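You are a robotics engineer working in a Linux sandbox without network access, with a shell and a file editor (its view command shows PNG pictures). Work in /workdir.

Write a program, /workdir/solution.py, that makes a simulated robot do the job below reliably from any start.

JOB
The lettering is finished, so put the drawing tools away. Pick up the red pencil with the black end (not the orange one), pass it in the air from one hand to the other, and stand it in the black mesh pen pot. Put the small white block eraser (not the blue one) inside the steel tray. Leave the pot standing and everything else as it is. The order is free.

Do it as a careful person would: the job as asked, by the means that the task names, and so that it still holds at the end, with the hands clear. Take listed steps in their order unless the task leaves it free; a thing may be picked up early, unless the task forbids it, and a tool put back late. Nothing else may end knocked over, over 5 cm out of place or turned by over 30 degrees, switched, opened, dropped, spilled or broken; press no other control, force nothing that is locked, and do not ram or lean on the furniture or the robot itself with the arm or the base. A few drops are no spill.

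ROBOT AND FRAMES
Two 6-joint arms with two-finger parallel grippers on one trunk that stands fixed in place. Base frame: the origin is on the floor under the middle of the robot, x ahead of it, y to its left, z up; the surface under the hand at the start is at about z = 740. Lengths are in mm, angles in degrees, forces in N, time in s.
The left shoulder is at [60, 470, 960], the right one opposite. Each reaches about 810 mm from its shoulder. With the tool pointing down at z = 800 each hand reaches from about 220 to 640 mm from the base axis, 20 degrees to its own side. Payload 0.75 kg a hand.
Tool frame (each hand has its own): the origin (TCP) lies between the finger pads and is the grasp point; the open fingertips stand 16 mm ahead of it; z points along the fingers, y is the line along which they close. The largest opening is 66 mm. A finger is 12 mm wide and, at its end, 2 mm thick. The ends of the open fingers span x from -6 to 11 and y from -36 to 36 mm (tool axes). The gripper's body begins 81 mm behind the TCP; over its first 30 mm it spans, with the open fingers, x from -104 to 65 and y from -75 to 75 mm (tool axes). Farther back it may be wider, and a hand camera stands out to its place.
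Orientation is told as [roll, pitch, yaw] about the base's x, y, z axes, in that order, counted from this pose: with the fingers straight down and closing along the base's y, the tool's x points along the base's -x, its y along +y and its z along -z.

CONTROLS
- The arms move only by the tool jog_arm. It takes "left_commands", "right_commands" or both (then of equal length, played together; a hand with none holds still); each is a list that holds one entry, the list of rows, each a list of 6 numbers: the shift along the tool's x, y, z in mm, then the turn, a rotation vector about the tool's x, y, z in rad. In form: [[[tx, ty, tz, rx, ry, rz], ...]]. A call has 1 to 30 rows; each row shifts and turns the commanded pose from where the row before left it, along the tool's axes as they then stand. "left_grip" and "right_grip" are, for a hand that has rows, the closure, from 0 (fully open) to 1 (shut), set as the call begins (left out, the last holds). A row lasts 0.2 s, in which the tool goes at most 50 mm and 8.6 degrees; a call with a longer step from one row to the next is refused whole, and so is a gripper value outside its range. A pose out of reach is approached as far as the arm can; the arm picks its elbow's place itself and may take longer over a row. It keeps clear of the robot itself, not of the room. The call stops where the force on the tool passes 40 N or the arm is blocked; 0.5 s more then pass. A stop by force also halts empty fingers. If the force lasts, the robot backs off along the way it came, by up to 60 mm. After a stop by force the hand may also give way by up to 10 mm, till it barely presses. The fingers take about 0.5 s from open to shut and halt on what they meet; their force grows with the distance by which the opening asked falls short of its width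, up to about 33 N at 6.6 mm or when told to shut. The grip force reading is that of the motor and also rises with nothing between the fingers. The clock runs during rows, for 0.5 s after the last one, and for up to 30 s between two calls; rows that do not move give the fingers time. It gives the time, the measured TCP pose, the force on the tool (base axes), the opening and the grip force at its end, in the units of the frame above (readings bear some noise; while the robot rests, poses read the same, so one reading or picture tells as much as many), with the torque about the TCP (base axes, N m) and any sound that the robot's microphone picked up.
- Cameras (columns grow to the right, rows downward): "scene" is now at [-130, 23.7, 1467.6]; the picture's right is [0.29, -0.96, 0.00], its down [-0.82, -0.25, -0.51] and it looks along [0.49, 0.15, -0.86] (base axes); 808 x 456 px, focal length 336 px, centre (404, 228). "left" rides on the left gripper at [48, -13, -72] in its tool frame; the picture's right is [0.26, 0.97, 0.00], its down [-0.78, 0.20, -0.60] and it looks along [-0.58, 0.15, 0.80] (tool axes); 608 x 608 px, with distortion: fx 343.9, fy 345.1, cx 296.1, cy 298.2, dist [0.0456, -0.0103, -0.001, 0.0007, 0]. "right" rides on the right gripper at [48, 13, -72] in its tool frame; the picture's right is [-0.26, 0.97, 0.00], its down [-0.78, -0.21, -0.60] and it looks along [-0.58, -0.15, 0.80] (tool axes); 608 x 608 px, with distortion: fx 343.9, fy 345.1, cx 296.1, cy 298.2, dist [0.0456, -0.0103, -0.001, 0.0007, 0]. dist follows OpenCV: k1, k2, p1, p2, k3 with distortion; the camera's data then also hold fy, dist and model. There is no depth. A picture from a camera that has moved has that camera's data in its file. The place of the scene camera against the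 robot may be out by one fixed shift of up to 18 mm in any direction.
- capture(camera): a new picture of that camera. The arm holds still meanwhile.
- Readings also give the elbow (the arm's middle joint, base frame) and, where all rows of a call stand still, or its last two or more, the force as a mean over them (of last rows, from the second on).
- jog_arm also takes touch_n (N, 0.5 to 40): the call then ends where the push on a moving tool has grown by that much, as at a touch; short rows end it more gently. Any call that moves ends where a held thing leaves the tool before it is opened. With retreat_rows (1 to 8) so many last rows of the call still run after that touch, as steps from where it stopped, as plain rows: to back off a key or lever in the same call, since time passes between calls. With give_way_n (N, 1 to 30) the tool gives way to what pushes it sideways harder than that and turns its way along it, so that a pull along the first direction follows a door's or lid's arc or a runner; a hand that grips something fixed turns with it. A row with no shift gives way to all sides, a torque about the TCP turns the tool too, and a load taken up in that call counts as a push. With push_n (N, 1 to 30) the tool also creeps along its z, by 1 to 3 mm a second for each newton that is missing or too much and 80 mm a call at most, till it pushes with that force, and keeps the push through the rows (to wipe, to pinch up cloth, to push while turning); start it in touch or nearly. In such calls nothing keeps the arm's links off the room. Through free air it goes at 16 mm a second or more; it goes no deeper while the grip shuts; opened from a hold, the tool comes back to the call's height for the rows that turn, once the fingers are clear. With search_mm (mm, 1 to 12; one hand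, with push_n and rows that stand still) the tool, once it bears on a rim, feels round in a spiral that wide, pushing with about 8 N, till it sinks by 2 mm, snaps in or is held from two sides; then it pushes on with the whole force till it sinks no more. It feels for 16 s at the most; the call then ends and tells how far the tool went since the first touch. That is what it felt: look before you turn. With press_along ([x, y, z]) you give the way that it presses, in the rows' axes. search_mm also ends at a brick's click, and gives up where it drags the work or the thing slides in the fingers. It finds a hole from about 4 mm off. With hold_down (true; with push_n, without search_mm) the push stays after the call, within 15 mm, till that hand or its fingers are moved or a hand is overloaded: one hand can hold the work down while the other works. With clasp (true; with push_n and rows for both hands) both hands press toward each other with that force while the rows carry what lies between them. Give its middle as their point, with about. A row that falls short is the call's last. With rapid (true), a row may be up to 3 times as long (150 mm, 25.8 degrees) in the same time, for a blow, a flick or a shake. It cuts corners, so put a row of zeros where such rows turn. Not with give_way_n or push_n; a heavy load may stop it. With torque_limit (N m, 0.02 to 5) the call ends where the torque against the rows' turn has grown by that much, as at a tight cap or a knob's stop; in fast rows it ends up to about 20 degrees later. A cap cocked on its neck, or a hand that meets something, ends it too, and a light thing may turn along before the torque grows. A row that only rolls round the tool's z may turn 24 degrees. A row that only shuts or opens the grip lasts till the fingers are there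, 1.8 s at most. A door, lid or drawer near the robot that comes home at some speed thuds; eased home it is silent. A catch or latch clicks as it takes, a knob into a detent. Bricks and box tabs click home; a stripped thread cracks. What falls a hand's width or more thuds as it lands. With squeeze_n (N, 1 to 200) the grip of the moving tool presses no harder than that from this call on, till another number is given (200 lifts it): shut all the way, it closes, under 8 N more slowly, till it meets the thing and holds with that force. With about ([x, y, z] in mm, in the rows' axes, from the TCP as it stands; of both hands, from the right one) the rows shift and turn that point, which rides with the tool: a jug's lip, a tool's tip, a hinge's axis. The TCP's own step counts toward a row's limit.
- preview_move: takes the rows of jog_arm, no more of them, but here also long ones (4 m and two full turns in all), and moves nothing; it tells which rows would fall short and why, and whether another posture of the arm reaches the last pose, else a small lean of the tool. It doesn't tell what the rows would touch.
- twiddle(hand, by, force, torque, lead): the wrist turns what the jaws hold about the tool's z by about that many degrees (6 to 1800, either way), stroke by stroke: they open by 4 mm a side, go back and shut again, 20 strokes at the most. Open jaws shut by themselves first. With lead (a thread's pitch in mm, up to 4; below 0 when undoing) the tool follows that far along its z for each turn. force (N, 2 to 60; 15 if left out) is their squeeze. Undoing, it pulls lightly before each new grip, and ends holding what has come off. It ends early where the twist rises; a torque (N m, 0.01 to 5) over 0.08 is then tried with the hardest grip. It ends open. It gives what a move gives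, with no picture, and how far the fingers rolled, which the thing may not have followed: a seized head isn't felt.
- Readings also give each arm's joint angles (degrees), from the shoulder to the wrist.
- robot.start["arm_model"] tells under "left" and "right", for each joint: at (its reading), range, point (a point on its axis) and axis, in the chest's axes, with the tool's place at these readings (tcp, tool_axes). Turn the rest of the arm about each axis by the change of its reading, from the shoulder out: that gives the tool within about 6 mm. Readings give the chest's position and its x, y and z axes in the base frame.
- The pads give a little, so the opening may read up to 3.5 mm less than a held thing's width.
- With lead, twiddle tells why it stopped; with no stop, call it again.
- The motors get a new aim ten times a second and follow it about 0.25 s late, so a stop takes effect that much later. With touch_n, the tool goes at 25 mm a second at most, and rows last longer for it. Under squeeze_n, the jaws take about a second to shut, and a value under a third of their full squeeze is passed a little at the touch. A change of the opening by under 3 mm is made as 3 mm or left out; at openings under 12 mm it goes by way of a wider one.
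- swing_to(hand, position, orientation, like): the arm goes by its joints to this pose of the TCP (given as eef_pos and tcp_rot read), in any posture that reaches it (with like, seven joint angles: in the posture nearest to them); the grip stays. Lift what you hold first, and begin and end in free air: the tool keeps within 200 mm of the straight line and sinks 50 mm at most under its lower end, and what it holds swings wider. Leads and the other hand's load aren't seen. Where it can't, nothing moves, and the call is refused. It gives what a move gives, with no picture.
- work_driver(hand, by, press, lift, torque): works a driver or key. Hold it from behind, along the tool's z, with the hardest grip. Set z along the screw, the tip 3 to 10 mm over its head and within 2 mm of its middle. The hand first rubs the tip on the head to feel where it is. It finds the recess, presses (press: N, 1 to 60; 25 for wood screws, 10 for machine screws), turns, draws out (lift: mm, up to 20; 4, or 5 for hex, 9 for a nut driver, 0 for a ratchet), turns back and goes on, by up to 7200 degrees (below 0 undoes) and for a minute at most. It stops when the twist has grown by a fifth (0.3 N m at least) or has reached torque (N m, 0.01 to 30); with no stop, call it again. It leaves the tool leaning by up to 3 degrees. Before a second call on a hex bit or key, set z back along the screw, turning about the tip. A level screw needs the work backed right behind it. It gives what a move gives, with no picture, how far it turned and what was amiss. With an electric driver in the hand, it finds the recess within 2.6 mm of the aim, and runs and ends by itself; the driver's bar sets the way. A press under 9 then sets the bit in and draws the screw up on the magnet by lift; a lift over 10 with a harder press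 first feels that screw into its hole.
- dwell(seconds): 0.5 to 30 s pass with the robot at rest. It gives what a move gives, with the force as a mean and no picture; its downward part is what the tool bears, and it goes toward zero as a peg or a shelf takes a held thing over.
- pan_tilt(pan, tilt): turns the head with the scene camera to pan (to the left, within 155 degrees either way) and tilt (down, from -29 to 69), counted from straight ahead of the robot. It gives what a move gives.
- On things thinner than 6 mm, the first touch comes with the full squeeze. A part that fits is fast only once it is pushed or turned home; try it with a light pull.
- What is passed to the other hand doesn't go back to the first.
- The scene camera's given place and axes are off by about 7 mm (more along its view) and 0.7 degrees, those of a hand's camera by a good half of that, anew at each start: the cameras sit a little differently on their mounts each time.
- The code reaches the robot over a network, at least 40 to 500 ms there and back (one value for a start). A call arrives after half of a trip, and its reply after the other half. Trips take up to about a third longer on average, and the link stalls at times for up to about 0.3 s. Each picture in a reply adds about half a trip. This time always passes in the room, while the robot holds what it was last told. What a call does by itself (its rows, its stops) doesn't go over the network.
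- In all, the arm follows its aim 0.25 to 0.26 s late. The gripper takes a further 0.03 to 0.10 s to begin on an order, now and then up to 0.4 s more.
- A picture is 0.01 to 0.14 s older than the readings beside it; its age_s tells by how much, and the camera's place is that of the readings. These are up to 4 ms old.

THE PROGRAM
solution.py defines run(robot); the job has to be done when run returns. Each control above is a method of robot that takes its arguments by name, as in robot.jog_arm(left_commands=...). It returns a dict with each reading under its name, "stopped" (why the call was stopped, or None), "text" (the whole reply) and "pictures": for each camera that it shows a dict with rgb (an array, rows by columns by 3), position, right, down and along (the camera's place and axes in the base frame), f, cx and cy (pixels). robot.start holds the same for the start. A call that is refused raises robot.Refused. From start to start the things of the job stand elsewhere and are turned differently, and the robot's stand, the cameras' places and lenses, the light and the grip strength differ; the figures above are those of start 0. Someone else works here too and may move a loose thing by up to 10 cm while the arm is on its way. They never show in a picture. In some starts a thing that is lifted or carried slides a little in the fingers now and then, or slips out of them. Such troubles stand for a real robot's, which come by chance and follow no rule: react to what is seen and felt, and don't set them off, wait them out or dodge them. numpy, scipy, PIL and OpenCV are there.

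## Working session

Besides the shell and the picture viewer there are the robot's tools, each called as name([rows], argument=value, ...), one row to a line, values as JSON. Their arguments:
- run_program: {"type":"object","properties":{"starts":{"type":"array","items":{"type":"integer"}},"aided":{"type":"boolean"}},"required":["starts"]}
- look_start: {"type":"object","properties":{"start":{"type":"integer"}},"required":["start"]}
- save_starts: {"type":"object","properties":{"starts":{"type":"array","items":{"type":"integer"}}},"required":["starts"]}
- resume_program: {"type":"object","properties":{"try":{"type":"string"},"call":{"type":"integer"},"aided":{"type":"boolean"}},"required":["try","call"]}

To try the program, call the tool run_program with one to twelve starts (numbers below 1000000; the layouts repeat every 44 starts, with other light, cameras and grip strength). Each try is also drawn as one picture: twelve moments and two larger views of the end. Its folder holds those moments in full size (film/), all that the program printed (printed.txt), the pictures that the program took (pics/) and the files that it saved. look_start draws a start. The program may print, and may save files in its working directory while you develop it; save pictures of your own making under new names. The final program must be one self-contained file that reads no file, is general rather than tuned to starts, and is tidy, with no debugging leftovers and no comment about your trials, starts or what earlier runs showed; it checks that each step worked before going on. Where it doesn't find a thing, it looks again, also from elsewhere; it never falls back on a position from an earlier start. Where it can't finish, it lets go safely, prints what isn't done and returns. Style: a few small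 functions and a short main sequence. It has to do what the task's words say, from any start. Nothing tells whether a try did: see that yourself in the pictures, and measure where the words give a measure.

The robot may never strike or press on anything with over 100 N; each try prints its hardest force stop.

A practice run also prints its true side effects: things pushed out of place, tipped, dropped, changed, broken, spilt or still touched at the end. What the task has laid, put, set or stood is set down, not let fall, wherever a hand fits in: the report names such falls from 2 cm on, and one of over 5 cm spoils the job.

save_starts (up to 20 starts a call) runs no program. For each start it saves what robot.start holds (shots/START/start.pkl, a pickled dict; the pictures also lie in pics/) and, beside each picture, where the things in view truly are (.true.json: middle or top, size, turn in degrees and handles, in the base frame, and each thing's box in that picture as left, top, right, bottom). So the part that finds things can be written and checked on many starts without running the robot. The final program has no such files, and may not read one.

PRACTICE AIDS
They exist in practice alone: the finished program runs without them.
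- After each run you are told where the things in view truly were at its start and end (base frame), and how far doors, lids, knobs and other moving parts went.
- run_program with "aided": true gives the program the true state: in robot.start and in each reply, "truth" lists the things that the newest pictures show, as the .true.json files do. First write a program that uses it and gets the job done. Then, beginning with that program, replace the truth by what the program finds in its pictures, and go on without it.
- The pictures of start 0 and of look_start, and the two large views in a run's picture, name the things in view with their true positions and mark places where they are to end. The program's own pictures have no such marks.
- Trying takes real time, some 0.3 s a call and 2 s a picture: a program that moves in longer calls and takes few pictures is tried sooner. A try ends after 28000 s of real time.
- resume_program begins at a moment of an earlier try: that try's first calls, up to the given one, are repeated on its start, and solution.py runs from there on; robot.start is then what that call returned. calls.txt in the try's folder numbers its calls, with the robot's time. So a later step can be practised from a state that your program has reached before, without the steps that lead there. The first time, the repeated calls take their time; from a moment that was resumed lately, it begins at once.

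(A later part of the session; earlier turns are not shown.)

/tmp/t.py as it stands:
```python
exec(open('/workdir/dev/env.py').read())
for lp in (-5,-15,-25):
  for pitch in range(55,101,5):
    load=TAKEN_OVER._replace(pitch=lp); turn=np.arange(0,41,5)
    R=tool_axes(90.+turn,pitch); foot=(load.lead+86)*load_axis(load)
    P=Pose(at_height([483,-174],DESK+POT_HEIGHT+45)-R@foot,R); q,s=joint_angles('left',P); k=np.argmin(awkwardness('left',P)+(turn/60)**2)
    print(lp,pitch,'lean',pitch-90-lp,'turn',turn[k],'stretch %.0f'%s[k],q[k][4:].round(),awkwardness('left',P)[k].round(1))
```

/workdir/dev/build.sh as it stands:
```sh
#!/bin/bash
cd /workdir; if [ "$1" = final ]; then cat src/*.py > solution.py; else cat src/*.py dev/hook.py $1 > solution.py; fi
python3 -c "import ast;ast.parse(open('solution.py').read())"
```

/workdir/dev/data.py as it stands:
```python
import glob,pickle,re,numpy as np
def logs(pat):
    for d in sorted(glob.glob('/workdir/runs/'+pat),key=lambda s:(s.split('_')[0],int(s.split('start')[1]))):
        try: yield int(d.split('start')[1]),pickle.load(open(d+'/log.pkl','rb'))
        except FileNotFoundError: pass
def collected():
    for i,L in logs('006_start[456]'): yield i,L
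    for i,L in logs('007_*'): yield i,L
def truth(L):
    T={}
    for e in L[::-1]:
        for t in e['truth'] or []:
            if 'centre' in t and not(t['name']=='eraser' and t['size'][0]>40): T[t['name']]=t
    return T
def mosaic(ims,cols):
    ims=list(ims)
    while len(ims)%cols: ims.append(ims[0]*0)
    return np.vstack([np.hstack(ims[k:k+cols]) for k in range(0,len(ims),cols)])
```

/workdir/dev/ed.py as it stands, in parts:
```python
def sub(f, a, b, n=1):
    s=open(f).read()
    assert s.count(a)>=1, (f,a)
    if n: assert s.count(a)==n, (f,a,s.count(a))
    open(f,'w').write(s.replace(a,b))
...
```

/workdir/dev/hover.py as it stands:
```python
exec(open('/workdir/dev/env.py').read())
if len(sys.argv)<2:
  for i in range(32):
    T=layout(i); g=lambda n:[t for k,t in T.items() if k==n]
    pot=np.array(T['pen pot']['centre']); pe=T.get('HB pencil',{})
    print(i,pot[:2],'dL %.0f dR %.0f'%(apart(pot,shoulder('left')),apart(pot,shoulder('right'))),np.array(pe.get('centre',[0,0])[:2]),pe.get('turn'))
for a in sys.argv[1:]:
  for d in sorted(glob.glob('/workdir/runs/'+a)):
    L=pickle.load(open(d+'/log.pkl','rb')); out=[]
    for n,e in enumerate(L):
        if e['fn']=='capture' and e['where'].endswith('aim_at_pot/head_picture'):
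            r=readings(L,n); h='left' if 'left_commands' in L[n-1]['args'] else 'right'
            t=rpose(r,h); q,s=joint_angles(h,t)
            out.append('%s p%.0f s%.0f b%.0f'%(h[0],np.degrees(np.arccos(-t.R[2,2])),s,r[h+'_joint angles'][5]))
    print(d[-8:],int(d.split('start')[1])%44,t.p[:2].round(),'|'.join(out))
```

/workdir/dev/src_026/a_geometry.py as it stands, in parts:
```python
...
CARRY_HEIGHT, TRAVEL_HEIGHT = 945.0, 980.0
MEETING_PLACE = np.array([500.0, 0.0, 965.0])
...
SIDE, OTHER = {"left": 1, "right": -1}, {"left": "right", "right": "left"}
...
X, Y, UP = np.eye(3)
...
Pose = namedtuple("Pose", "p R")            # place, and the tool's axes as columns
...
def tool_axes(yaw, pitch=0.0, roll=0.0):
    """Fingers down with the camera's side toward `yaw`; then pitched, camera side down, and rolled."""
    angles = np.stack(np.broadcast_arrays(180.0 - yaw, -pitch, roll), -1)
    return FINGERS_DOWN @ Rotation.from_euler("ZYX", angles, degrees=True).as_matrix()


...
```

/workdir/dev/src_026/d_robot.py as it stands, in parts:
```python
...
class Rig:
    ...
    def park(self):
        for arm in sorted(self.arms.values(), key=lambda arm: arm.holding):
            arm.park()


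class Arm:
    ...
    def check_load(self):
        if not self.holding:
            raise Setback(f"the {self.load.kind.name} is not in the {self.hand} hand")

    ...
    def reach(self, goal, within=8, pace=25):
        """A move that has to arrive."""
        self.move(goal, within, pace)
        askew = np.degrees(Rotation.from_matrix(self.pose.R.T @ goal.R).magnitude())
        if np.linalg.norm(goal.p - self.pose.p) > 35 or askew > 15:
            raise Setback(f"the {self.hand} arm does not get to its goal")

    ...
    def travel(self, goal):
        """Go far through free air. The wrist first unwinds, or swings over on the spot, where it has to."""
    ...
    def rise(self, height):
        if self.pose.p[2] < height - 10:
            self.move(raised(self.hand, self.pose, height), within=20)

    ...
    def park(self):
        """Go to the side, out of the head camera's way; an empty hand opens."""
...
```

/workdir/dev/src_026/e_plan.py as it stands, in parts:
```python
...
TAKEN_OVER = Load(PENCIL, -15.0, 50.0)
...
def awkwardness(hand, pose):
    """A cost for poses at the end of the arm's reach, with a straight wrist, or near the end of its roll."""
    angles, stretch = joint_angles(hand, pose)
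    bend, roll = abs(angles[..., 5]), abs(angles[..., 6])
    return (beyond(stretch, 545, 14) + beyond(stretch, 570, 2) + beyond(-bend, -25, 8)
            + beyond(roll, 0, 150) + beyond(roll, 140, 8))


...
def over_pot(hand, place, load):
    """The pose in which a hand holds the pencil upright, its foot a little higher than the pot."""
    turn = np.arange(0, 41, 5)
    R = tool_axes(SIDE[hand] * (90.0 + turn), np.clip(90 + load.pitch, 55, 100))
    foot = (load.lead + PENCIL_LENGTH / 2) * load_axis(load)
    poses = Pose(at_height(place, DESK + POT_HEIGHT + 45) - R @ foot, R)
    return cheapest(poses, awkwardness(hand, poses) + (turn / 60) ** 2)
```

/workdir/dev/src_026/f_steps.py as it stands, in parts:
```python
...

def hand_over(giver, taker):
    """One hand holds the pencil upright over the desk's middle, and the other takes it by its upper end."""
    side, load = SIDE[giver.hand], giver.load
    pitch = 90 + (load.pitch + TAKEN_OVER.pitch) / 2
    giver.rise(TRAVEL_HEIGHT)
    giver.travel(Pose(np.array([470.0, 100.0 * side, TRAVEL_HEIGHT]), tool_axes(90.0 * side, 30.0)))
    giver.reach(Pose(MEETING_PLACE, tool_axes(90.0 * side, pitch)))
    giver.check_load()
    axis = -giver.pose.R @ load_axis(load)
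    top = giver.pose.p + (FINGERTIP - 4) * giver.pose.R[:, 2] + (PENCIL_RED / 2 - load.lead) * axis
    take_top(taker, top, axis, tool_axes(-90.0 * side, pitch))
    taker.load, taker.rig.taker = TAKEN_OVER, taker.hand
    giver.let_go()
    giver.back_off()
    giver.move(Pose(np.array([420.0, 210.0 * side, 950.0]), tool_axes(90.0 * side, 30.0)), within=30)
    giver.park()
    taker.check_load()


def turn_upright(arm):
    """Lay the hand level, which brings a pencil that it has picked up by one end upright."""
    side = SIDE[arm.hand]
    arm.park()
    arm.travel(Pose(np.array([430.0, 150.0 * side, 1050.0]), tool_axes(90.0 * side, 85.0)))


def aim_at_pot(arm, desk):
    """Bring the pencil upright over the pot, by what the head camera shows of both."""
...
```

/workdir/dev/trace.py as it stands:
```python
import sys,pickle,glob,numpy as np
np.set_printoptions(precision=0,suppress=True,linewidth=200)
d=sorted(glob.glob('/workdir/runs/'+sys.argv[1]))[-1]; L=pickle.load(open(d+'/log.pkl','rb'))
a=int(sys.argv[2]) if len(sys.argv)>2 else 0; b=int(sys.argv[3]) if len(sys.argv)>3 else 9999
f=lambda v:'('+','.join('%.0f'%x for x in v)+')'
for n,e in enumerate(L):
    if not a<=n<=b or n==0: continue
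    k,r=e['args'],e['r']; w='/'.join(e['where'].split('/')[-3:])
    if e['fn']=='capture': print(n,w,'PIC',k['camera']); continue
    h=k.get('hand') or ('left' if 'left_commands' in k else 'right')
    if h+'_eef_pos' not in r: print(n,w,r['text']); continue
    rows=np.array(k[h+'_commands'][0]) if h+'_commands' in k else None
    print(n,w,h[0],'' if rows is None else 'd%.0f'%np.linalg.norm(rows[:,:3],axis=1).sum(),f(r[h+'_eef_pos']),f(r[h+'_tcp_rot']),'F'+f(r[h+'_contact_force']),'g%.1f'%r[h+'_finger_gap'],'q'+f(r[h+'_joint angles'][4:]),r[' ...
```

```bash
cd /workdir && cat dev/ed.py dev/fault.sh && cat > /tmp/e.py <<'E'
exec(open('/workdir/dev/ed.py').read())
sub(E,'''    """The pose in which a hand holds the pencil upright, its foot a little higher than the pot."""
    turn = np.arange(0, 41, 5)
    R = tool_axes(SIDE[hand] * (90.0 + turn), np.clip(90 + load.pitch, 55, 100))
''','''    """The pose that holds the pencil with its foot over the pot: upright, or leaning a little for a longer reach."""
    turn, lean = np.array(list(product(range(0, 31, 5), range(0, 13, 3)))).T
    R = tool_axes(SIDE[hand] * (90.0 + turn), np.clip(90 + load.pitch + lean, 55, 100))
''')
sub(E,"awkwardness(hand, poses) + (turn / 60) ** 2)","awkwardness(hand, poses) + (turn / 60) ** 2 + (lean / 6) ** 2)")
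sub(F,'''def hand_over(giver, taker):
    """One hand holds the pencil upright over the desk's middle, and the other takes it by its upper end."""
    side, load = SIDE[giver.hand], giver.load
    pitch = 90 + (load.pitch + TAKEN_OVER.pitch) / 2
    giver.rise(TRAVEL_HEIGHT)
    giver.travel(Pose(np.array([470.0, 100.0 * side, TRAVEL_HEIGHT]), tool_axes(90.0 * side, 30.0)))
    giver.reach(Pose(MEETING_PLACE, tool_axes(90.0 * side, pitch)))
    giver.check_load()
''','''def turn_upright(arm, place, pitch):
    """Lay the hand about level, which brings a pencil that it has picked up upright."""
    side = SIDE[arm.hand]
    arm.rise(TRAVEL_HEIGHT)
    arm.travel(Pose(np.array([470.0, 100.0 * side, TRAVEL_HEIGHT]), tool_axes(90.0 * side, 30.0)))
    arm.reach(Pose(place, tool_axes(90.0 * side, pitch)))
    arm.check_load()


def hand_over(giver, taker):
    """One hand holds the pencil upright over the desk's middle, and the other takes it by its upper end."""
    side, load = SIDE[giver.hand], giver.load
    pitch = 90 + (load.pitch + TAKEN_OVER.pitch) / 2
    turn_upright(giver, MEETING_PLACE, pitch)
''')
sub(F,'''def turn_upright(arm):
    """Lay the hand level, which brings a pencil that it has picked up by one end upright."""
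    side = SIDE[arm.hand]
    arm.park()
    arm.travel(Pose(np.array([430.0, 150.0 * side, 1050.0]), tool_axes(90.0 * side, 85.0)))


''','')
sub(F,"        turn_upright(arm)\n","        turn_upright(arm, MEETING_PLACE + 70 * UP, 90 + arm.load.pitch)\n")
E
python3 /tmp/e.py && dev/build.sh && python3 /tmp/t.py | head -0; diff -r src dev/src_026 | grep -c '^[<>]'
```

```text
def sub(f, a, b, n=1):
    s=open(f).read()
    assert s.count(a)>=1, (f,a)
    if n: assert s.count(a)==n, (f,a,s.count(a))
    open(f,'w').write(s.replace(a,b))
A,B,C,D,E,F=['/workdir/src/'+x for x in('a_geometry.py','b_pictures.py','c_things.py','d_robot.py','e_plan.py','f_steps.py')]
#!/bin/bash
cd /workdir; dev/build.sh dev/x3.py; echo "FAULTS = '$*'.split()" >> solution.py
31Exception ignored on flushing sys.stdout:
BrokenPipeError: [Errno 32] Broken pipe
```

```bash
cd /workdir && cat dev/x3.py; cat dev/sum.py
```

```text
# ---- fault injection: each fault fires once
_fired = set()
def _drop(arm, name):
    if name in FAULTS and name not in _fired:
        _fired.add(name); print('FAULT', name, arm.pose.p)
        arm.grip(arm.gap + 16); arm.grip(0)
def _wrap(name, before=None, after=None):
    f = globals()[name]
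    def g(*a, **k):
        if before: before(*a)
        r = f(*a, **k)
        if after: after(*a)
        return r
    globals()[name] = g
_wrap('lay_in_tray', before=lambda arm, desk: _drop(arm, 'e_up'))
_wrap('set_down', before=lambda arm, pose: arm.hand == 'left' and arm.load.kind is ERASER and arm.holding and _drop(arm, 'e_tray'))
_wrap('hand_over', before=lambda g, t: _drop(g, 'p_up'), after=lambda g, t: _drop(t, 'p_left'))
_wrap('take_top', before=lambda arm, *a: _drop(arm.rig.arms[OTHER[arm.hand]], 'p_hold'))
_rng = np.random.default_rng()
_sight = sightings
def sightings(rig, desk, kind):
    for k, t in enumerate(_sight(rig, desk, kind)):
        if k == 0 and t is not None and 'm_rough' in FAULTS and kind.name not in _fired:
            _fired.add(kind.name); d = 100 * heading(_rng.uniform(0, 360)); print('FAULT rough', d); t = t._replace(p=t.p + d)
        if k == 0 and 'm_blind' in FAULTS and kind.name not in _fired:
            _fired.add(kind.name); t = None
        yield t
def _pot(rig, desk):
    if 'm_pot' in FAULTS and 'm_pot' not in _fired:
        _fired.add('m_pot'); d = 100 * heading(_rng.uniform(-90, 130)); print('FAULT pot', d); desk.pot = desk.pot + d
_wrap('stand_in_pot', before=_pot)

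_ways = pencil_ways
def pencil_ways(taker):
    w = _ways(taker)
    return w[1:] if taker is None and 'left_gives' in FAULTS else w
_fetch = fetch
def fetch(*a):
    r = _fetch(*a); print('fetched', a[2].name, r[0].hand, r[1]); return r
import sys,pickle,glob,numpy as np
sys.path.insert(0,'/workdir/dev')
from data import logs
np.set_printoptions(precision=0,suppress=True,linewidth=200)
def things(r):
    return {t['name']:np.array(t['centre']) for t in r.get('truth') or [] if 'centre' in t and not(t['name']=='eraser' and t['size'][0]>40) and t['name']!='paper ball'}
for i,L in logs(sys.argv[1]):
    T={};ev=[];held=set()
    for n,e in enumerate(L):
        r=e['r']
        for k,c in things(r).items():
            if k in T and k not in held and k not in('pot sharpener','ruler') and np.linalg.norm(c-T[k])>3.5: ev.append('%d %s %s'%(n,k.upper(),c-T[k]))
            T[k]=c
        if r.get('stopped'): ev.append('%d STOP %s'%(n,r['stopped'][:90]))
        if 'REFUSED' in r.get('text',''): ev.append('%d REF'%n)
        if r.get('sound'): ev.append('%d snd %s'%(n,r['sound']))
        w=e['where'].split('/')
        if 'push_n' in e['args'] and (n+1==len(L) or 'push_n' not in L[n+1]['args']) and 'push_n' not in L[min(n+2,len(L)-1)]['args']:
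            h='left' if 'left_commands' in e['args'] else 'right'; ev.append('%d z%.0f'%(n,r[h+'_eef_pos'][2]))
        for h in('left','right'):
            if e['args'].get(h+'_grip')==1: ev.append('%s%.1f'%(h[0],r[h+'_finger_gap'])); held.add('HB pencil' if 'put_pencil_away' in w else 'eraser')
        if 'aim_at_pot' in w and e['fn']=='capture': ev.append('aim')
    print(i,'; '.join(ev))
```

run_program(starts=[222,266,265,289])

```text
start 222: the program ran to its end; ended at 218 s after 126 calls; force stops 0; side effects: none; picture: runs/027_start222/film.png
truly, at the start (base frame, mm): HB pencil middle [503.0, -291.0, 744.0], turned 140.0 degrees; pen pot top [470.0, -166.0, 744.0], turned 135.0 degrees; eraser middle [544.0, -115.0, 745.0], turned -25.0 degrees; steel tray top [395.0, 218.0, 744.0], turned -166.0 degrees; paper ball middle [438.0, -367.0, 757.0]; pen pot middle [470.0, -166.0, 789.0], turned 135.0 degrees; sponge middle [339.0, -453.0, 756.0]; practice sheet middle [523.0, -494.0, 740.0], its own corners [[544.0, -368.0, 740.0], [396.0, -516.0, 740.0], [501.0, -621.0, 740.0], [649.0, -472.0, 740.0]], 100% lying open; steel tray middle [395.0, 218.0, 753.0], turned -166.0 degrees; pot sharpener middle [462.0, 231.0, 760.0], turned -135.0 degrees; paper ball middle [312.0, -551.0, 755.0]; 2B pencil middle [657.0, -545.0, 744.0], turned -131.0 degrees; ruler middle [540.0, 280.0, 764.0], turned -112.0 degrees; 4B pencil middle [684.0, -557.0, 744.0], turned -137.0 degrees; eraser middle [764.0, -460.0, 746.0], turned -110.0 degrees; colour pencil middle [691.0, -593.0, 744.0], turned -129.0 degrees
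truly, at the end (base frame, mm): HB pencil middle [465.0, -154.0, 816.0], turned -79.0 degrees; eraser middle [374.0, 210.0, 749.0], turned 54.0 degrees; steel tray top [395.0, 218.0, 744.0], turned -166.0 degrees; sponge middle [339.0, -453.0, 756.0]; paper ball middle [312.0, -551.0, 755.0]; paper ball middle [438.0, -367.0, 757.0]; steel tray middle [395.0, 218.0, 753.0], turned -166.0 degrees; pot sharpener middle [462.0, 231.0, 760.0], turned -135.0 degrees; practice sheet middle [523.0, -494.0, 740.0], its own corners [[544.0, -368.0, 740.0], [396.0, -516.0, 740.0], [501.0, -621.0, 740.0], [649.0, -472.0, 740.0]], 100% lying open; ruler middle [540.0, 280.0, 764.0], turned -111.0 degrees; pen pot middle [469.0, -170.0, 789.0], turned 136.0 degrees; shavings drawer middle [414.0, -710.0, 763.0], slid to 0.0 (shut 0.0, open 46.0); sharpener crank middle [372.0, -759.0, 801.0], turned to 0.0 degrees (shut 0.0, open 360.0)
truly, parts that move: shavings drawer slides from 0 (shut) to 46 (open) mm: 0 at the start, 0 to 0 on the way, 0 at the end; sharpener crank turns from 0 (shut) to 360 (open) degrees: 0 at the start, 0 to 0 on the way, 0 at the end

start 266: the program ran to its end; ended at 208 s after 123 calls; force stops 0; side effects: none; picture: runs/027_start266/film.png
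truly, at the start (base frame, mm): HB pencil middle [503.0, -291.0, 744.0], turned 140.0 degrees; pen pot top [470.0, -166.0, 744.0], turned 135.0 degrees; eraser middle [544.0, -115.0, 745.0], turned -25.0 degrees; steel tray top [395.0, 218.0, 744.0], turned -166.0 degrees; paper ball middle [438.0, -367.0, 757.0]; pen pot middle [470.0, -166.0, 789.0], turned 135.0 degrees; sponge middle [339.0, -453.0, 756.0]; steel tray middle [395.0, 218.0, 753.0], turned -166.0 degrees; pot sharpener middle [462.0, 231.0, 760.0], turned -135.0 degrees; practice sheet middle [523.0, -494.0, 740.0], its own corners [[544.0, -368.0, 740.0], [396.0, -516.0, 740.0], [501.0, -621.0, 740.0], [649.0, -472.0, 740.0]], 100% lying open; paper ball middle [312.0, -551.0, 755.0]; ruler middle [540.0, 280.0, 764.0], turned -112.0 degrees; 2B pencil middle [657.0, -545.0, 744.0], turned -131.0 degrees
truly, at the end (base frame, mm): HB pencil middle [457.0, -154.0, 816.0], turned -74.0 degrees; eraser middle [373.0, 211.0, 749.0], turned 140.0 degrees; steel tray top [395.0, 218.0, 744.0], turned -166.0 degrees; sponge middle [339.0, -453.0, 756.0]; paper ball middle [312.0, -551.0, 755.0]; paper ball middle [438.0, -367.0, 757.0]; steel tray middle [395.0, 218.0, 753.0], turned -166.0 degrees; pot sharpener middle [462.0, 231.0, 760.0], turned -135.0 degrees; practice sheet middle [523.0, -494.0, 740.0], its own corners [[544.0, -368.0, 740.0], [396.0, -516.0, 740.0], [501.0, -621.0, 740.0], [649.0, -472.0, 740.0]], 100% lying open; ruler middle [540.0, 280.0, 764.0], turned -111.0 degrees; pen pot middle [462.0, -170.0, 789.0], turned 137.0 degrees; shavings drawer middle [414.0, -710.0, 763.0], slid to 0.0 (shut 0.0, open 46.0); sharpener crank middle [372.0, -759.0, 801.0], turned to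 0.0 degrees (shut 0.0, open 360.0)
truly, parts that move: shavings drawer slides from 0 (shut) to 46 (open) mm: 0 at the start, 0 to 0 on the way, 0 at the end; sharpener crank turns from 0 (shut) to 360 (open) degrees: 0 at the start, 0 to 0 on the way, 0 at the end

start 265: the program ran to its end; ended at 230 s after 134 calls; force stops 0; side effects: none; picture: runs/027_start265/film.png
truly, at the start (base frame, mm): HB pencil middle [619.0, -276.0, 744.0], turned -34.0 degrees; pen pot top [460.0, -147.0, 744.0], turned 167.0 degrees; eraser middle [604.0, -64.0, 745.0], turned -32.0 degrees; steel tray top [395.0, 218.0, 744.0], turned -166.0 degrees; sharpener crank middle [373.0, -759.0, 801.0], turned to 0.0 degrees (shut 0.0, open 360.0); shavings drawer middle [415.0, -710.0, 763.0], slid to 0.0 (shut 0.0, open 46.0); paper ball middle [312.0, -551.0, 755.0]; glue stick middle [545.0, -806.0, 788.0], turned -135.0 degrees; steel tray middle [395.0, 218.0, 753.0], turned -166.0 degrees; sponge middle [340.0, -452.0, 756.0]; pot sharpener middle [462.0, 232.0, 760.0], turned -135.0 degrees; pen pot middle [460.0, -147.0, 789.0], turned 167.0 degrees; practice sheet middle [523.0, -494.0, 740.0], its own corners [[545.0, -368.0, 740.0], [396.0, -516.0, 740.0], [501.0, -621.0, 740.0], [649.0, -472.0, 740.0]], 100% lying open; marker pen middle [654.0, -725.0, 749.0], turned -130.0 degrees; ruler middle [540.0, 280.0, 764.0], turned -112.0 degrees
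truly, at the end (base frame, mm): HB pencil middle [451.0, -133.0, 814.0], turned 92.0 degrees; eraser middle [397.0, 222.0, 749.0], turned -32.0 degrees; steel tray top [395.0, 219.0, 744.0], turned -166.0 degrees; sponge middle [340.0, -452.0, 756.0]; paper ball middle [312.0, -551.0, 755.0]; paper ball middle [438.0, -367.0, 757.0]; steel tray middle [395.0, 219.0, 753.0], turned -166.0 degrees; pot sharpener middle [462.0, 233.0, 760.0], turned -135.0 degrees; practice sheet middle [523.0, -494.0, 740.0], its own corners [[545.0, -368.0, 740.0], [396.0, -516.0, 740.0], [501.0, -621.0, 740.0], [649.0, -472.0, 740.0]], 100% lying open; ruler middle [541.0, 281.0, 764.0], turned -111.0 degrees; shavings drawer middle [415.0, -710.0, 763.0], slid to 0.0 (shut 0.0, open 46.0); pen pot middle [460.0, -147.0, 789.0], turned 167.0 degrees; sharpener crank middle [373.0, -759.0, 801.0], turned to 0.0 degrees (shut 0.0, open 360.0)
truly, parts that move: sharpener crank turns from 0 (shut) to 360 (open) degrees: 0 at the start, 0 to 0 on the way, 0 at the end; shavings drawer slides from 0 (shut) to 46 (open) mm: 0 at the start, 0 to 0 on the way, 0 at the end

start 289: the program ran to its end; ended at 178 s after 104 calls; force stops 0; side effects: none; picture: runs/027_start289/film.png
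truly, at the start (base frame, mm): HB pencil middle [491.0, -270.0, 744.0], turned -102.0 degrees; pen pot top [413.0, -191.0, 744.0], turned 54.0 degrees; eraser middle [390.0, -76.0, 745.0], turned -64.0 degrees; steel tray top [360.0, 253.0, 744.0], turned -166.0 degrees; paper ball middle [403.0, -332.0, 757.0]; pen pot middle [413.0, -191.0, 789.0], turned 54.0 degrees; practice sheet middle [487.0, -459.0, 740.0], its own corners [[509.0, -332.0, 740.0], [361.0, -481.0, 740.0], [465.0, -585.0, 740.0], [614.0, -437.0, 740.0]], 100% lying open; sponge middle [304.0, -417.0, 756.0]; 2B pencil middle [622.0, -509.0, 744.0], turned -131.0 degrees; steel tray middle [360.0, 253.0, 753.0], turned -166.0 degrees; pot sharpener middle [426.0, 267.0, 760.0], turned -135.0 degrees; paper ball middle [276.0, -516.0, 755.0]; 4B pencil middle [649.0, -522.0, 744.0], turned -137.0 degrees; eraser middle [728.0, -424.0, 746.0], turned -110.0 degrees; colour pencil middle [656.0, -557.0, 744.0], turned -129.0 degrees; ruler middle [505.0, 315.0, 764.0], turned -112.0 degrees
truly, at the end (base frame, mm): HB pencil middle [406.0, -176.0, 816.0], turned -63.0 degrees; eraser middle [340.0, 239.0, 749.0], turned -39.0 degrees; steel tray top [360.0, 253.0, 744.0], turned -166.0 degrees; sponge middle [304.0, -417.0, 756.0]; paper ball middle [276.0, -516.0, 755.0]; paper ball middle [403.0, -332.0, 757.0]; steel tray middle [360.0, 253.0, 753.0], turned -166.0 degrees; pot sharpener middle [426.0, 267.0, 760.0], turned -135.0 degrees; practice sheet middle [487.0, -459.0, 740.0], its own corners [[509.0, -332.0, 740.0], [361.0, -481.0, 740.0], [465.0, -585.0, 740.0], [614.0, -437.0, 740.0]], 100% lying open; ruler middle [505.0, 315.0, 764.0], turned -111.0 degrees; pen pot middle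 [413.0, -191.0, 789.0], turned 54.0 degrees; shavings drawer middle [379.0, -675.0, 763.0], slid to 0.0 (shut 0.0, open 46.0); sharpener crank middle [337.0, -724.0, 801.0], turned to 0.0 degrees (shut 0.0, open 360.0); 2B pencil middle [622.0, -509.0, 744.0], turned -131.0 degrees; 4B pencil middle [649.0, -522.0, 744.0], turned -137.0 degrees
truly, parts that move: shavings drawer slides from 0 (shut) to 46 (open) mm: 0 at the start, 0 to 0 on the way, 0 at the end; sharpener crank turns from 0 (shut) to 360 (open) degrees: 0 at the start, 0 to 0 on the way, 0 at the end
```

```bash
cd /workdir && python3 dev/hover.py '027_*'; cat runs/027_*/printed.txt; dev/fault.sh p_left
```

```text
start222 2 [ 469. -147.] l p84 s550 b20|l p84 s554 b20
start265 1 [ 433. -151.] l p78 s546 b-24|l p74 s554 b-21
start266 2 [ 462. -150.] l p84 s551 b20|l p83 s553 b19
start289 25 [ 384. -182.] l p81 s553 b-25|l p77 s554 b-22
```

run_program(starts=[310,319,338,333], aided=true)

```text
start 310: the program ran to its end; ended at 313 s after 162 calls; force stops 0; side effects: none; picture: runs/028_start310/film.png
truly, at the start (base frame, mm): HB pencil middle [503.0, -291.0, 744.0], turned 140.0 degrees; pen pot top [470.0, -166.0, 744.0], turned 135.0 degrees; eraser middle [544.0, -115.0, 745.0], turned -25.0 degrees; steel tray top [395.0, 218.0, 744.0], turned -166.0 degrees; paper ball middle [438.0, -367.0, 757.0]; pen pot middle [470.0, -166.0, 789.0], turned 135.0 degrees; sponge middle [339.0, -453.0, 756.0]; practice sheet middle [523.0, -494.0, 740.0], its own corners [[544.0, -368.0, 740.0], [396.0, -516.0, 740.0], [501.0, -621.0, 740.0], [649.0, -472.0, 740.0]], 100% lying open; steel tray middle [395.0, 218.0, 753.0], turned -166.0 degrees; paper ball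 middle [312.0, -551.0, 755.0]; pot sharpener middle [462.0, 231.0, 760.0], turned -135.0 degrees
truly, at the end (base frame, mm): HB pencil middle [465.0, -151.0, 817.0], turned -88.0 degrees; eraser middle [366.0, 214.0, 749.0], turned 60.0 degrees; steel tray top [395.0, 218.0, 744.0], turned -166.0 degrees; sponge middle [339.0, -453.0, 756.0]; paper ball middle [312.0, -551.0, 755.0]; paper ball middle [438.0, -367.0, 757.0]; steel tray middle [395.0, 218.0, 753.0], turned -166.0 degrees; pot sharpener middle [462.0, 231.0, 760.0], turned -135.0 degrees; practice sheet middle [523.0, -494.0, 740.0], its own corners [[544.0, -368.0, 740.0], [396.0, -516.0, 740.0], [501.0, -621.0, 740.0], [649.0, -472.0, 740.0]], 100% lying open; ruler middle [540.0, 280.0, 764.0], turned -111.0 degrees; pen pot middle [465.0, -167.0, 789.0], turned 136.0 degrees; shavings drawer middle [414.0, -710.0, 763.0], slid to 0.0 (shut 0.0, open 46.0); sharpener crank middle [372.0, -759.0, 801.0], turned to 0.0 degrees (shut 0.0, open 360.0)
truly, parts that move: shavings drawer slides from 0 (shut) to 46 (open) mm: 0 at the start, 0 to 0 on the way, 0 at the end; sharpener crank turns from 0 (shut) to 360 (open) degrees: 0 at the start, 0 to 0 on the way, 0 at the end
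fetched eraser right bring
fetched eraser left finish
fetched pencil right pass
FAULT p_left [ 503.9   20.9 1018.1]
Setback: the pencil is not to be seen in the hand
fetched pencil left finish

start 319: the program ran to its end; ended at 302 s after 191 calls; force stops 1, the hardest at 40 N; side effects: none; picture: runs/028_start319/film.png
truly, at the start (base frame, mm): HB pencil middle [541.0, -207.0, 744.0], turned -28.0 degrees; pen pot top [277.0, -66.0, 744.0], turned -111.0 degrees; eraser middle [497.0, -74.0, 745.0], turned -180.0 degrees; steel tray top [360.0, 253.0, 744.0], turned -166.0 degrees; pen pot middle [277.0, -66.0, 789.0], turned -111.0 degrees; pot sharpener middle [426.0, 267.0, 760.0], turned -135.0 degrees; steel tray middle [360.0, 253.0, 753.0], turned -166.0 degrees; ruler middle [505.0, 315.0, 764.0], turned -112.0 degrees; paper ball middle [403.0, -332.0, 757.0]; sponge middle [304.0, -417.0, 756.0]; practice sheet middle [487.0, -459.0, 740.0], its own corners [[509.0, -332.0, 740.0], [361.0, -481.0, 740.0], [465.0, -585.0, 740.0], [614.0, -437.0, 740.0]], 100% lying open
truly, at the end (base frame, mm): HB pencil middle [278.0, -52.0, 814.0], turned 82.0 degrees; eraser middle [333.0, 237.0, 749.0], turned -126.0 degrees; steel tray top [360.0, 253.0, 744.0], turned -166.0 degrees; sponge middle [304.0, -417.0, 756.0]; paper ball middle [276.0, -516.0, 755.0]; paper ball middle [403.0, -332.0, 757.0]; steel tray middle [360.0, 253.0, 753.0], turned -166.0 degrees; pot sharpener middle [426.0, 267.0, 760.0], turned -135.0 degrees; practice sheet middle [487.0, -459.0, 740.0], its own corners [[509.0, -332.0, 740.0], [361.0, -481.0, 740.0], [465.0, -585.0, 740.0], [614.0, -437.0, 740.0]], 100% lying open; ruler middle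 [505.0, 315.0, 764.0], turned -111.0 degrees; shavings drawer middle [379.0, -675.0, 763.0], slid to 0.0 (shut 0.0, open 46.0); sharpener crank middle [337.0, -724.0, 801.0], turned to 0.0 degrees (shut 0.0, open 360.0); pen pot middle [277.0, -66.0, 789.0], turned -111.0 degrees; 2B pencil middle [622.0, -509.0, 744.0], turned -131.0 degrees; 4B pencil middle [649.0, -522.0, 744.0], turned -137.0 degrees
truly, parts that move: shavings drawer slides from 0 (shut) to 46 (open) mm: 0 at the start, 0 to 0 on the way, 0 at the end; sharpener crank turns from 0 (shut) to 360 (open) degrees: 0 at the start, 0 to 0 on the way, 0 at the end
fetched eraser right bring
fetched eraser left finish
fetched pencil right pass
FAULT p_left [ 524.6   17.8 1048.6]
Setback: the pencil is not to be seen in the hand
Setback: the pencil is not in the left hand
fetched pencil left finish

start 338: the program ran to its end; ended at 319 s after 201 calls; force stops 0; side effects: none; picture: runs/028_start338/film.png
truly, at the start (base frame, mm): HB pencil middle [565.0, -58.0, 744.0], turned 144.0 degrees; eraser middle [462.0, 9.0, 745.0], turned -110.0 degrees; steel tray top [360.0, 324.0, 744.0], turned -166.0 degrees; pot sharpener middle [426.0, 338.0, 760.0], turned -135.0 degrees; ruler middle [505.0, 386.0, 764.0], turned -112.0 degrees; steel tray middle [360.0, 324.0, 753.0], turned -166.0 degrees; pen pot middle [428.0, 84.0, 789.0], turned -148.0 degrees; paper ball middle [403.0, -261.0, 757.0]; sponge middle [304.0, -346.0, 756.0]
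truly, at the end (base frame, mm): HB pencil middle [423.0, 71.0, 814.0], turned -116.0 degrees; eraser middle [350.0, 321.0, 749.0], turned -131.0 degrees; steel tray top [360.0, 324.0, 744.0], turned -166.0 degrees; paper ball middle [277.0, -445.0, 755.0]; sponge middle [304.0, -346.0, 756.0]; steel tray middle [360.0, 324.0, 753.0], turned -166.0 degrees; pot sharpener middle [426.0, 338.0, 760.0], turned -135.0 degrees; sharpener crank middle [337.0, -653.0, 801.0], turned to 0.0 degrees (shut 0.0, open 360.0); shavings drawer middle [379.0, -604.0, 763.0], slid to 0.0 (shut 0.0, open 46.0); paper ball middle [403.0, -261.0, 757.0]; ruler middle [505.0, 386.0, 764.0], turned -111.0 degrees; practice sheet middle [487.0, -388.0, 740.0], its own corners [[509.0, -262.0, 740.0], [361.0, -410.0, 740.0], [465.0, -515.0, 740.0], [614.0, -366.0, 740.0]], 100% lying open; 2B pencil middle [622.0, -438.0, 744.0], turned -131.0 degrees; pen pot middle [429.0, 84.0, 789.0], turned -148.0 degrees; 4B pencil middle [649.0, -451.0, 744.0], turned -137.0 degrees; colour pencil middle [656.0, -487.0, 744.0], turned -129.0 degrees
truly, parts that move: sharpener crank turns from 0 (shut) to 360 (open) degrees: 0 at the start, 0 to 0 on the way, 0 at the end; shavings drawer slides from 0 (shut) to 46 (open) mm: 0 at the start, 0 to 0 on the way, 0 at the end
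fetched eraser right bring
fetched eraser left finish
Setback: the pencil is not in the right hand
fetched pencil left pass
FAULT p_left [ 517.5  -65.6 1038.3]
Setback: the pencil is not to be seen in the hand
fetched pencil right finish

start 333: the program ran to its end; ended at 226 s after 143 calls; force stops 0; side effects: none; picture: runs/028_start333/film.png
truly, at the start (base frame, mm): HB pencil middle [491.0, -270.0, 744.0], turned -102.0 degrees; pen pot top [413.0, -191.0, 744.0], turned 54.0 degrees; eraser middle [390.0, -76.0, 745.0], turned -64.0 degrees; steel tray top [360.0, 253.0, 744.0], turned -166.0 degrees; pot sharpener middle [426.0, 267.0, 760.0], turned -135.0 degrees; steel tray middle [360.0, 253.0, 753.0], turned -166.0 degrees; pen pot middle [413.0, -191.0, 789.0], turned 54.0 degrees; paper ball middle [403.0, -332.0, 757.0]; ruler middle [505.0, 315.0, 764.0], turned -112.0 degrees; sponge middle [304.0, -417.0, 756.0]; practice sheet middle [487.0, -459.0, 740.0], its own corners [[509.0, -332.0, 740.0], [361.0, -481.0, 740.0], [465.0, -585.0, 740.0], [614.0, -437.0, 740.0]], 100% lying open; paper ball middle [276.0, -516.0, 755.0]; 2B pencil middle [622.0, -509.0, 744.0], turned -131.0 degrees
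truly, at the end (base frame, mm): HB pencil middle [406.0, -178.0, 814.0], turned 102.0 degrees; pen pot top [413.0, -191.0, 744.0], turned 54.0 degrees; eraser middle [345.0, 239.0, 749.0], turned -38.0 degrees; steel tray top [360.0, 253.0, 744.0], turned -166.0 degrees; sponge middle [304.0, -417.0, 756.0]; paper ball middle [276.0, -516.0, 755.0]; paper ball middle [403.0, -332.0, 757.0]; steel tray middle [360.0, 253.0, 753.0], turned -166.0 degrees; pot sharpener middle [426.0, 267.0, 760.0], turned -135.0 degrees; practice sheet middle [487.0, -459.0, 740.0], its own corners [[509.0, -332.0, 740.0], [361.0, -481.0, 740.0], [465.0, -585.0, 740.0], [614.0, -437.0, 740.0]], 100% lying open; ruler middle [506.0, 315.0, 764.0], turned -114.0 degrees; pen pot middle [413.0, -191.0, 789.0], turned 54.0 degrees; shavings drawer middle [379.0, -675.0, 763.0], slid to 0.0 (shut 0.0, open 46.0); sharpener crank middle [337.0, -724.0, 801.0], turned to 0.0 degrees (shut 0.0, open 360.0); 2B pencil middle [622.0, -509.0, 744.0], turned -131.0 degrees; 4B pencil middle [649.0, -522.0, 744.0], turned -137.0 degrees
truly, parts that move: shavings drawer slides from 0 (shut) to 46 (open) mm: 0 at the start, 0 to 0 on the way, 0 at the end; sharpener crank turns from 0 (shut) to 360 (open) degrees: 0 at the start, 0 to 0 on the way, 0 at the end
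fetched eraser left finish
fetched pencil right pass
FAULT p_left [ 455.8   33.8 1030.5]
Setback: the pencil is not to be seen in the hand
fetched pencil left finish
```

```bash
cd /workdir && python3 dev/sum.py '028_*'; cat dev/replan.py
```

```text
310 20 z760; 21 ERASER [-6.  0.  2.]; r17.4; 22 PEN POT [-5. -1.  0.]; 27 z762; 48 z758; l28.4; 56 z765; 79 z756; r6.7; l4.3; l0.0; aim; 136 z758; l6.7; aim; aim; 153 z879
319 18 ERASER [ 0. -4.  0.]; 20 z758; r17.3; 27 z757; 48 z760; l28.7; 56 z765; 79 z755; r6.8; l4.2; l0.0; aim; 137 z761; 138 STOP stopped in row 1 (left hand): the force on the tool passed its limit at 40 N (the readings; l0.0; l0.0; 164 z761; l6.0; aim; aim; 182 z869
333 18 ERASER [5. 3. 0.]; 20 z764; l17.3; 29 z763; 53 z758; r6.8; l6.9; l4.1; l0.0; aim; 117 z757; l6.8; aim; aim; 133 z852
338 18 ERASER [ 8. -3.  0.]; 20 z764; r17.2; 27 z762; 48 z758; l30.0; 56 z766; 77 HB PENCIL [ 1. -6.  0.]; 79 z757; 80 HB PENCIL [5. 7. 0.]; 80 STOP stopped in row 2 (right hand): the held thing left the tool; the commanded pose is now the; r0.0; r0.0; 103 z755; l5.9; r5.9; r4.3; r0.0; aim; 174 z758; r6.9; aim; aim; 191 z876
exec(open('/workdir/dev/env.py').read())
ims=[]
for i,L in logs(sys.argv[1]):
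    for n,e in enumerate(L):
        if e['fn']!='capture': continue
        w=e['where']
        if 'survey' in w: d=Desk(); d.update(headpic(L,n))
        if 'match_cameras' in w:
            kind=PENCIL if 'put_pencil' in w else ERASER
            pic,t,g=handpic(L,n-1); h=L[n-1]['args']['camera']
            for side in (1,-1):
                f=finger_points(g,side); pic.hide(t.p+f[f[:,2]>-40]@t.R.T,2)
            rough=kind.find(d.view,.8); th=kind.find(View(pic,at_height(rough.p,745),(200,200),2))
            if th is None: print(i,n,'none'); continue
            same=kind.find(View(headpic(L,n),th.p,(70,70),2))
            d.error=d.error if same is None else at_height(th.p-same.p,0)
            way=[x for x in (pencil_ways(None) if kind is PENCIL else ERASER_WAYS) if x.hand==h][0]
            c0=plan_grasp(d,kind,rough._replace(p=rough.p+d.error),way)[0]
            c,P=plan_grasp(d,kind,th,way)
            ask=np.degrees(np.arcsin(abs(unit(P.R[:,1]*[1,1,0])@th.along)))
            print(i,n,kind.name[0],h[0],'hand-head',(th.p-rough.p)[:2],'error',d.error[:2] if same else None,'dang %.0f'%np.degrees(np.arccos(min(abs(th.along@rough.along),1))),'cost %.1f (%.1f) askew %.0f pitch %.0f'%(c,c0,ask,np.degrees(np.arcsin(-P.R[2,0]))))
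```

```bash
cd /workdir && python3 dev/trace.py 028_start319 120 168 | cut -c1-140; python3 dev/replan.py '02[5678]_*' 2>&1 | grep " p " | awk '{print}' | sed 's/hand-head.*dang/ dang/' | sort -t' ' -k9 | awk '{ if ($8+0>4) print }' | head -50
```

```text
120 rise/move/jog r d39 (244,-146,967) (0,3,60) F(1,0,-8) g65.8 q(0,76,-0) 
121 park/travel/swing r  (280,-419,975) (-0,1,10) F(12,3,3) g65.8 q(-0,75,3) 
122 look_over/travel/swing l  (468,165,938) (0,1,-37) F(-18,13,-5) g66.0 q(-0,84,0) 
123 fetch/look_over/look PIC left
124 fetch/match_cameras/head_picture PIC scene
125 pick_up/travel/swing l  (532,161,936) (-2,19,83) F(-21,10,-3) g66.0 q(18,76,107) 
126 fetch/pick_up/grip l d0 (533,161,936) (-2,19,83) F(-17,9,-3) g38.0 q(18,76,107) 
127 reach/move/jog l d118 (556,149,820) (-3,20,83) F(-21,10,2) g38.0 q(20,63,103) 
128 pick_up/steer/look PIC left
129 reach/move/jog l d38 (563,146,785) (-3,20,83) F(-21,11,4) g38.0 q(20,61,102) 
130 pick_up/steer/look PIC left
131 reach/move/jog l d5 (566,144,783) (-4,20,82) F(7,-3,4) g38.0 q(21,60,101) 
132 reach/move/jog l d6 (563,146,778) (-3,20,83) F(5,-3,4) g38.0 q(21,59,101) 
133 fetch/pick_up/touch_down l d0 (562,147,761) (-3,20,83) F(5,-1,8) g38.5 q(21,58,100) 
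134 fetch/pick_up/touch_down l d0 (562,147,761) (-3,20,83) F(2,-1,9) g38.4 q(21,58,100) 
135 fetch/pick_up/grip l d0 (561,147,761) (-3,20,83) F(-9,6,8) g16.9 q(21,58,100) 
136 fetch/pick_up/touch_down l d0 (561,147,761) (-3,20,83) F(-10,6,8) g17.0 q(21,58,100) 
137 fetch/pick_up/touch_down l d0 (561,147,761) (-3,20,83) F(-9,6,10) g17.2 q(21,58,100) 
138 fetch/pick_up/grip l d0 (564,145,768) (-4,21,82) F(8,-4,3) g0.0 q(22,58,100) stopped in row 1 (left hand): the force on the tool passed 
139 fetch/pick_up/grip l d0 (564,145,768) (-4,21,82) F(-3,1,2) g0.0 q(22,58,100) 
140 park/let_go/grip l d0 (564,145,768) (-4,21,82) F(-3,1,1) g26.0 q(22,58,100) 
141 rise/move/jog l d216 (528,164,961) (-2,20,83) F(-1,1,-8) g26.0 q(19,79,108) 
142 park/park/grip l d0 (528,164,962) (-2,20,83) F(6,-3,-4) g66.0 q(19,79,108) 
143 park/travel/swing l  (280,419,976) (-0,1,-10) F(11,-4,4) g66.0 q(0,75,3) 
144 attempt/<lambda>/survey r  (279,-421,976) (-0,1,10) F(-2,-1,-1) g65.8 q(-0,75,3) 
145 <lambda>/survey/head_picture PIC scene
146 look_over/travel/swing r  (244,-147,941) (0,1,60) F(-7,-12,-1) g65.8 q(0,70,0) 
147 pencil_in_pot/look_over/look PIC right
148 rise/move/jog r d39 (244,-145,967) (0,3,60) F(-1,-1,-9) g65.8 q(0,76,0) 
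149 park/travel/swing r  (281,-419,976) (-0,1,10) F(12,3,4) g65.8 q(-0,75,3) 
150 look_over/travel/swing l  (462,172,938) (0,1,-36) F(-17,13,-3) g66.0 q(0,82,0) 
151 fetch/look_over/look PIC left
152 fetch/match_cameras/head_picture PIC scene
153 pick_up/travel/swing l  (539,155,935) (1,27,87) F(-20,10,-3) g66.0 q(26,74,106) 
154 fetch/pick_up/grip l d0 (540,155,936) (1,27,88) F(-21,10,-2) g36.0 q(27,74,106) 
155 reach/move/jog l d117 (556,146,825) (-0,28,88) F(3,-1,5) g36.0 q(30,61,100) 
156 pick_up/steer/look PIC left
157 reach/move/jog l d43 (562,147,778) (1,28,88) F(-20,9,4) g36.0 q(31,60,98) 
158 pick_up/steer/look PIC left
159 reach/move/jog l d3 (565,146,779) (-0,28,87) F(-22,10,4) g36.0 q(30,59,98) 
160 fetch/pick_up/touch_down l d0 (568,146,761) (-0,28,87) F(-23,12,8) g36.3 q(31,58,97) 
161 fetch/pick_up/touch_down l d0 (569,146,761) (-1,28,87) F(-14,7,9) g36.5 q(31,58,97) 
162 fetch/pick_up/grip l d0 (569,145,761) (-1,28,87) F(-8,3,7) g13.7 q(31,58,97) 
163 fetch/pick_up/touch_down l d0 (569,145,761) (-1,28,87) F(-6,4,10) g14.2 q(31,57,97) 
164 fetch/pick_up/touch_down l d0 (569,145,761) (-1,28,87) F(-7,5,10) g14.2 q(31,57,97) 
165 fetch/pick_up/grip l d0 (570,145,762) (-1,28,87) F(-18,8,9) g6.0 q(31,58,96) 
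166 rise/move/jog l d184 (545,157,913) (2,27,89) F(-2,2,-8) g6.0 q(27,73,106) 
167 rise/move/jog l d69 (530,164,981) (2,27,89) F(-2,2,-8) g6.0 q(26,80,110) 
168 turn_upright/travel/roll_to l d0 (529,164,985) (-26,-8,-19) F(-1,1,-6) g6.0 q(26,80,1) 
319 152 p l  dang 0 cost 10.1 (10.1) askew 11 pitch 24
319 124 p l  dang 0 cost 11.0 (11.0) askew 21 pitch 20
208 40 p r  dang 3 cost 11.8 (17.8) askew 14 pitch 40
310 124 p l  dang 0 cost 14.5 (14.7) askew 22 pitch -20
222 311 p l  dang 0 cost 1804.4 (1852.6) askew 24 pitch 44
222 242 p l  dang 0 cost 1809.6 (1850.7) askew 24 pitch 44
222 173 p l  dang 0 cost 1810.2 (1867.0) askew 24 pitch 44
222 219 p l  dang 0 cost 1810.3 (1848.3) askew 24 pitch 44
222 196 p l  dang 0 cost 1811.4 (1850.0) askew 24 pitch 44
222 288 p l  dang 0 cost 1815.2 (1866.1) askew 24 pitch 44
222 334 p l  dang 0 cost 1828.0 (1859.1) askew 24 pitch 44
250 88 p l  dang 2 cost 22.2 (21.8) askew 14 pitch 36
338 67 p r  dang 3 cost 34.1 (22.3) askew 33 pitch 28
250 66 p r  dang 4 cost 36.6 (23.4) askew 33 pitch 28
338 90 p l  dang 1 cost 45.8 (39.0) askew 12 pitch 44
222 265 p l  dang 5 cost 455.2 (536.4) askew 14 pitch 44
180 39 p r  dang 6 cost 46.6 (430.8) askew 31 pitch 20
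249 39 p r  dang 1 cost 6.1 (6.1) askew 22 pitch 20
203 67 p r  dang 7 cost 8.2 (5.1) askew 14 pitch 36
222 139 p l  dang 0 cost 8.3 (8.3) askew 0 pitch -4
195 43 p r  dang 1 cost 8.8 (9.1) askew 13 pitch 32
248 94 p l  dang 4 cost 9.3 (9.4) askew 0 pitch 4
333 105 p l  dang 1 cost 9.6 (9.6) askew 11 pitch -12
```

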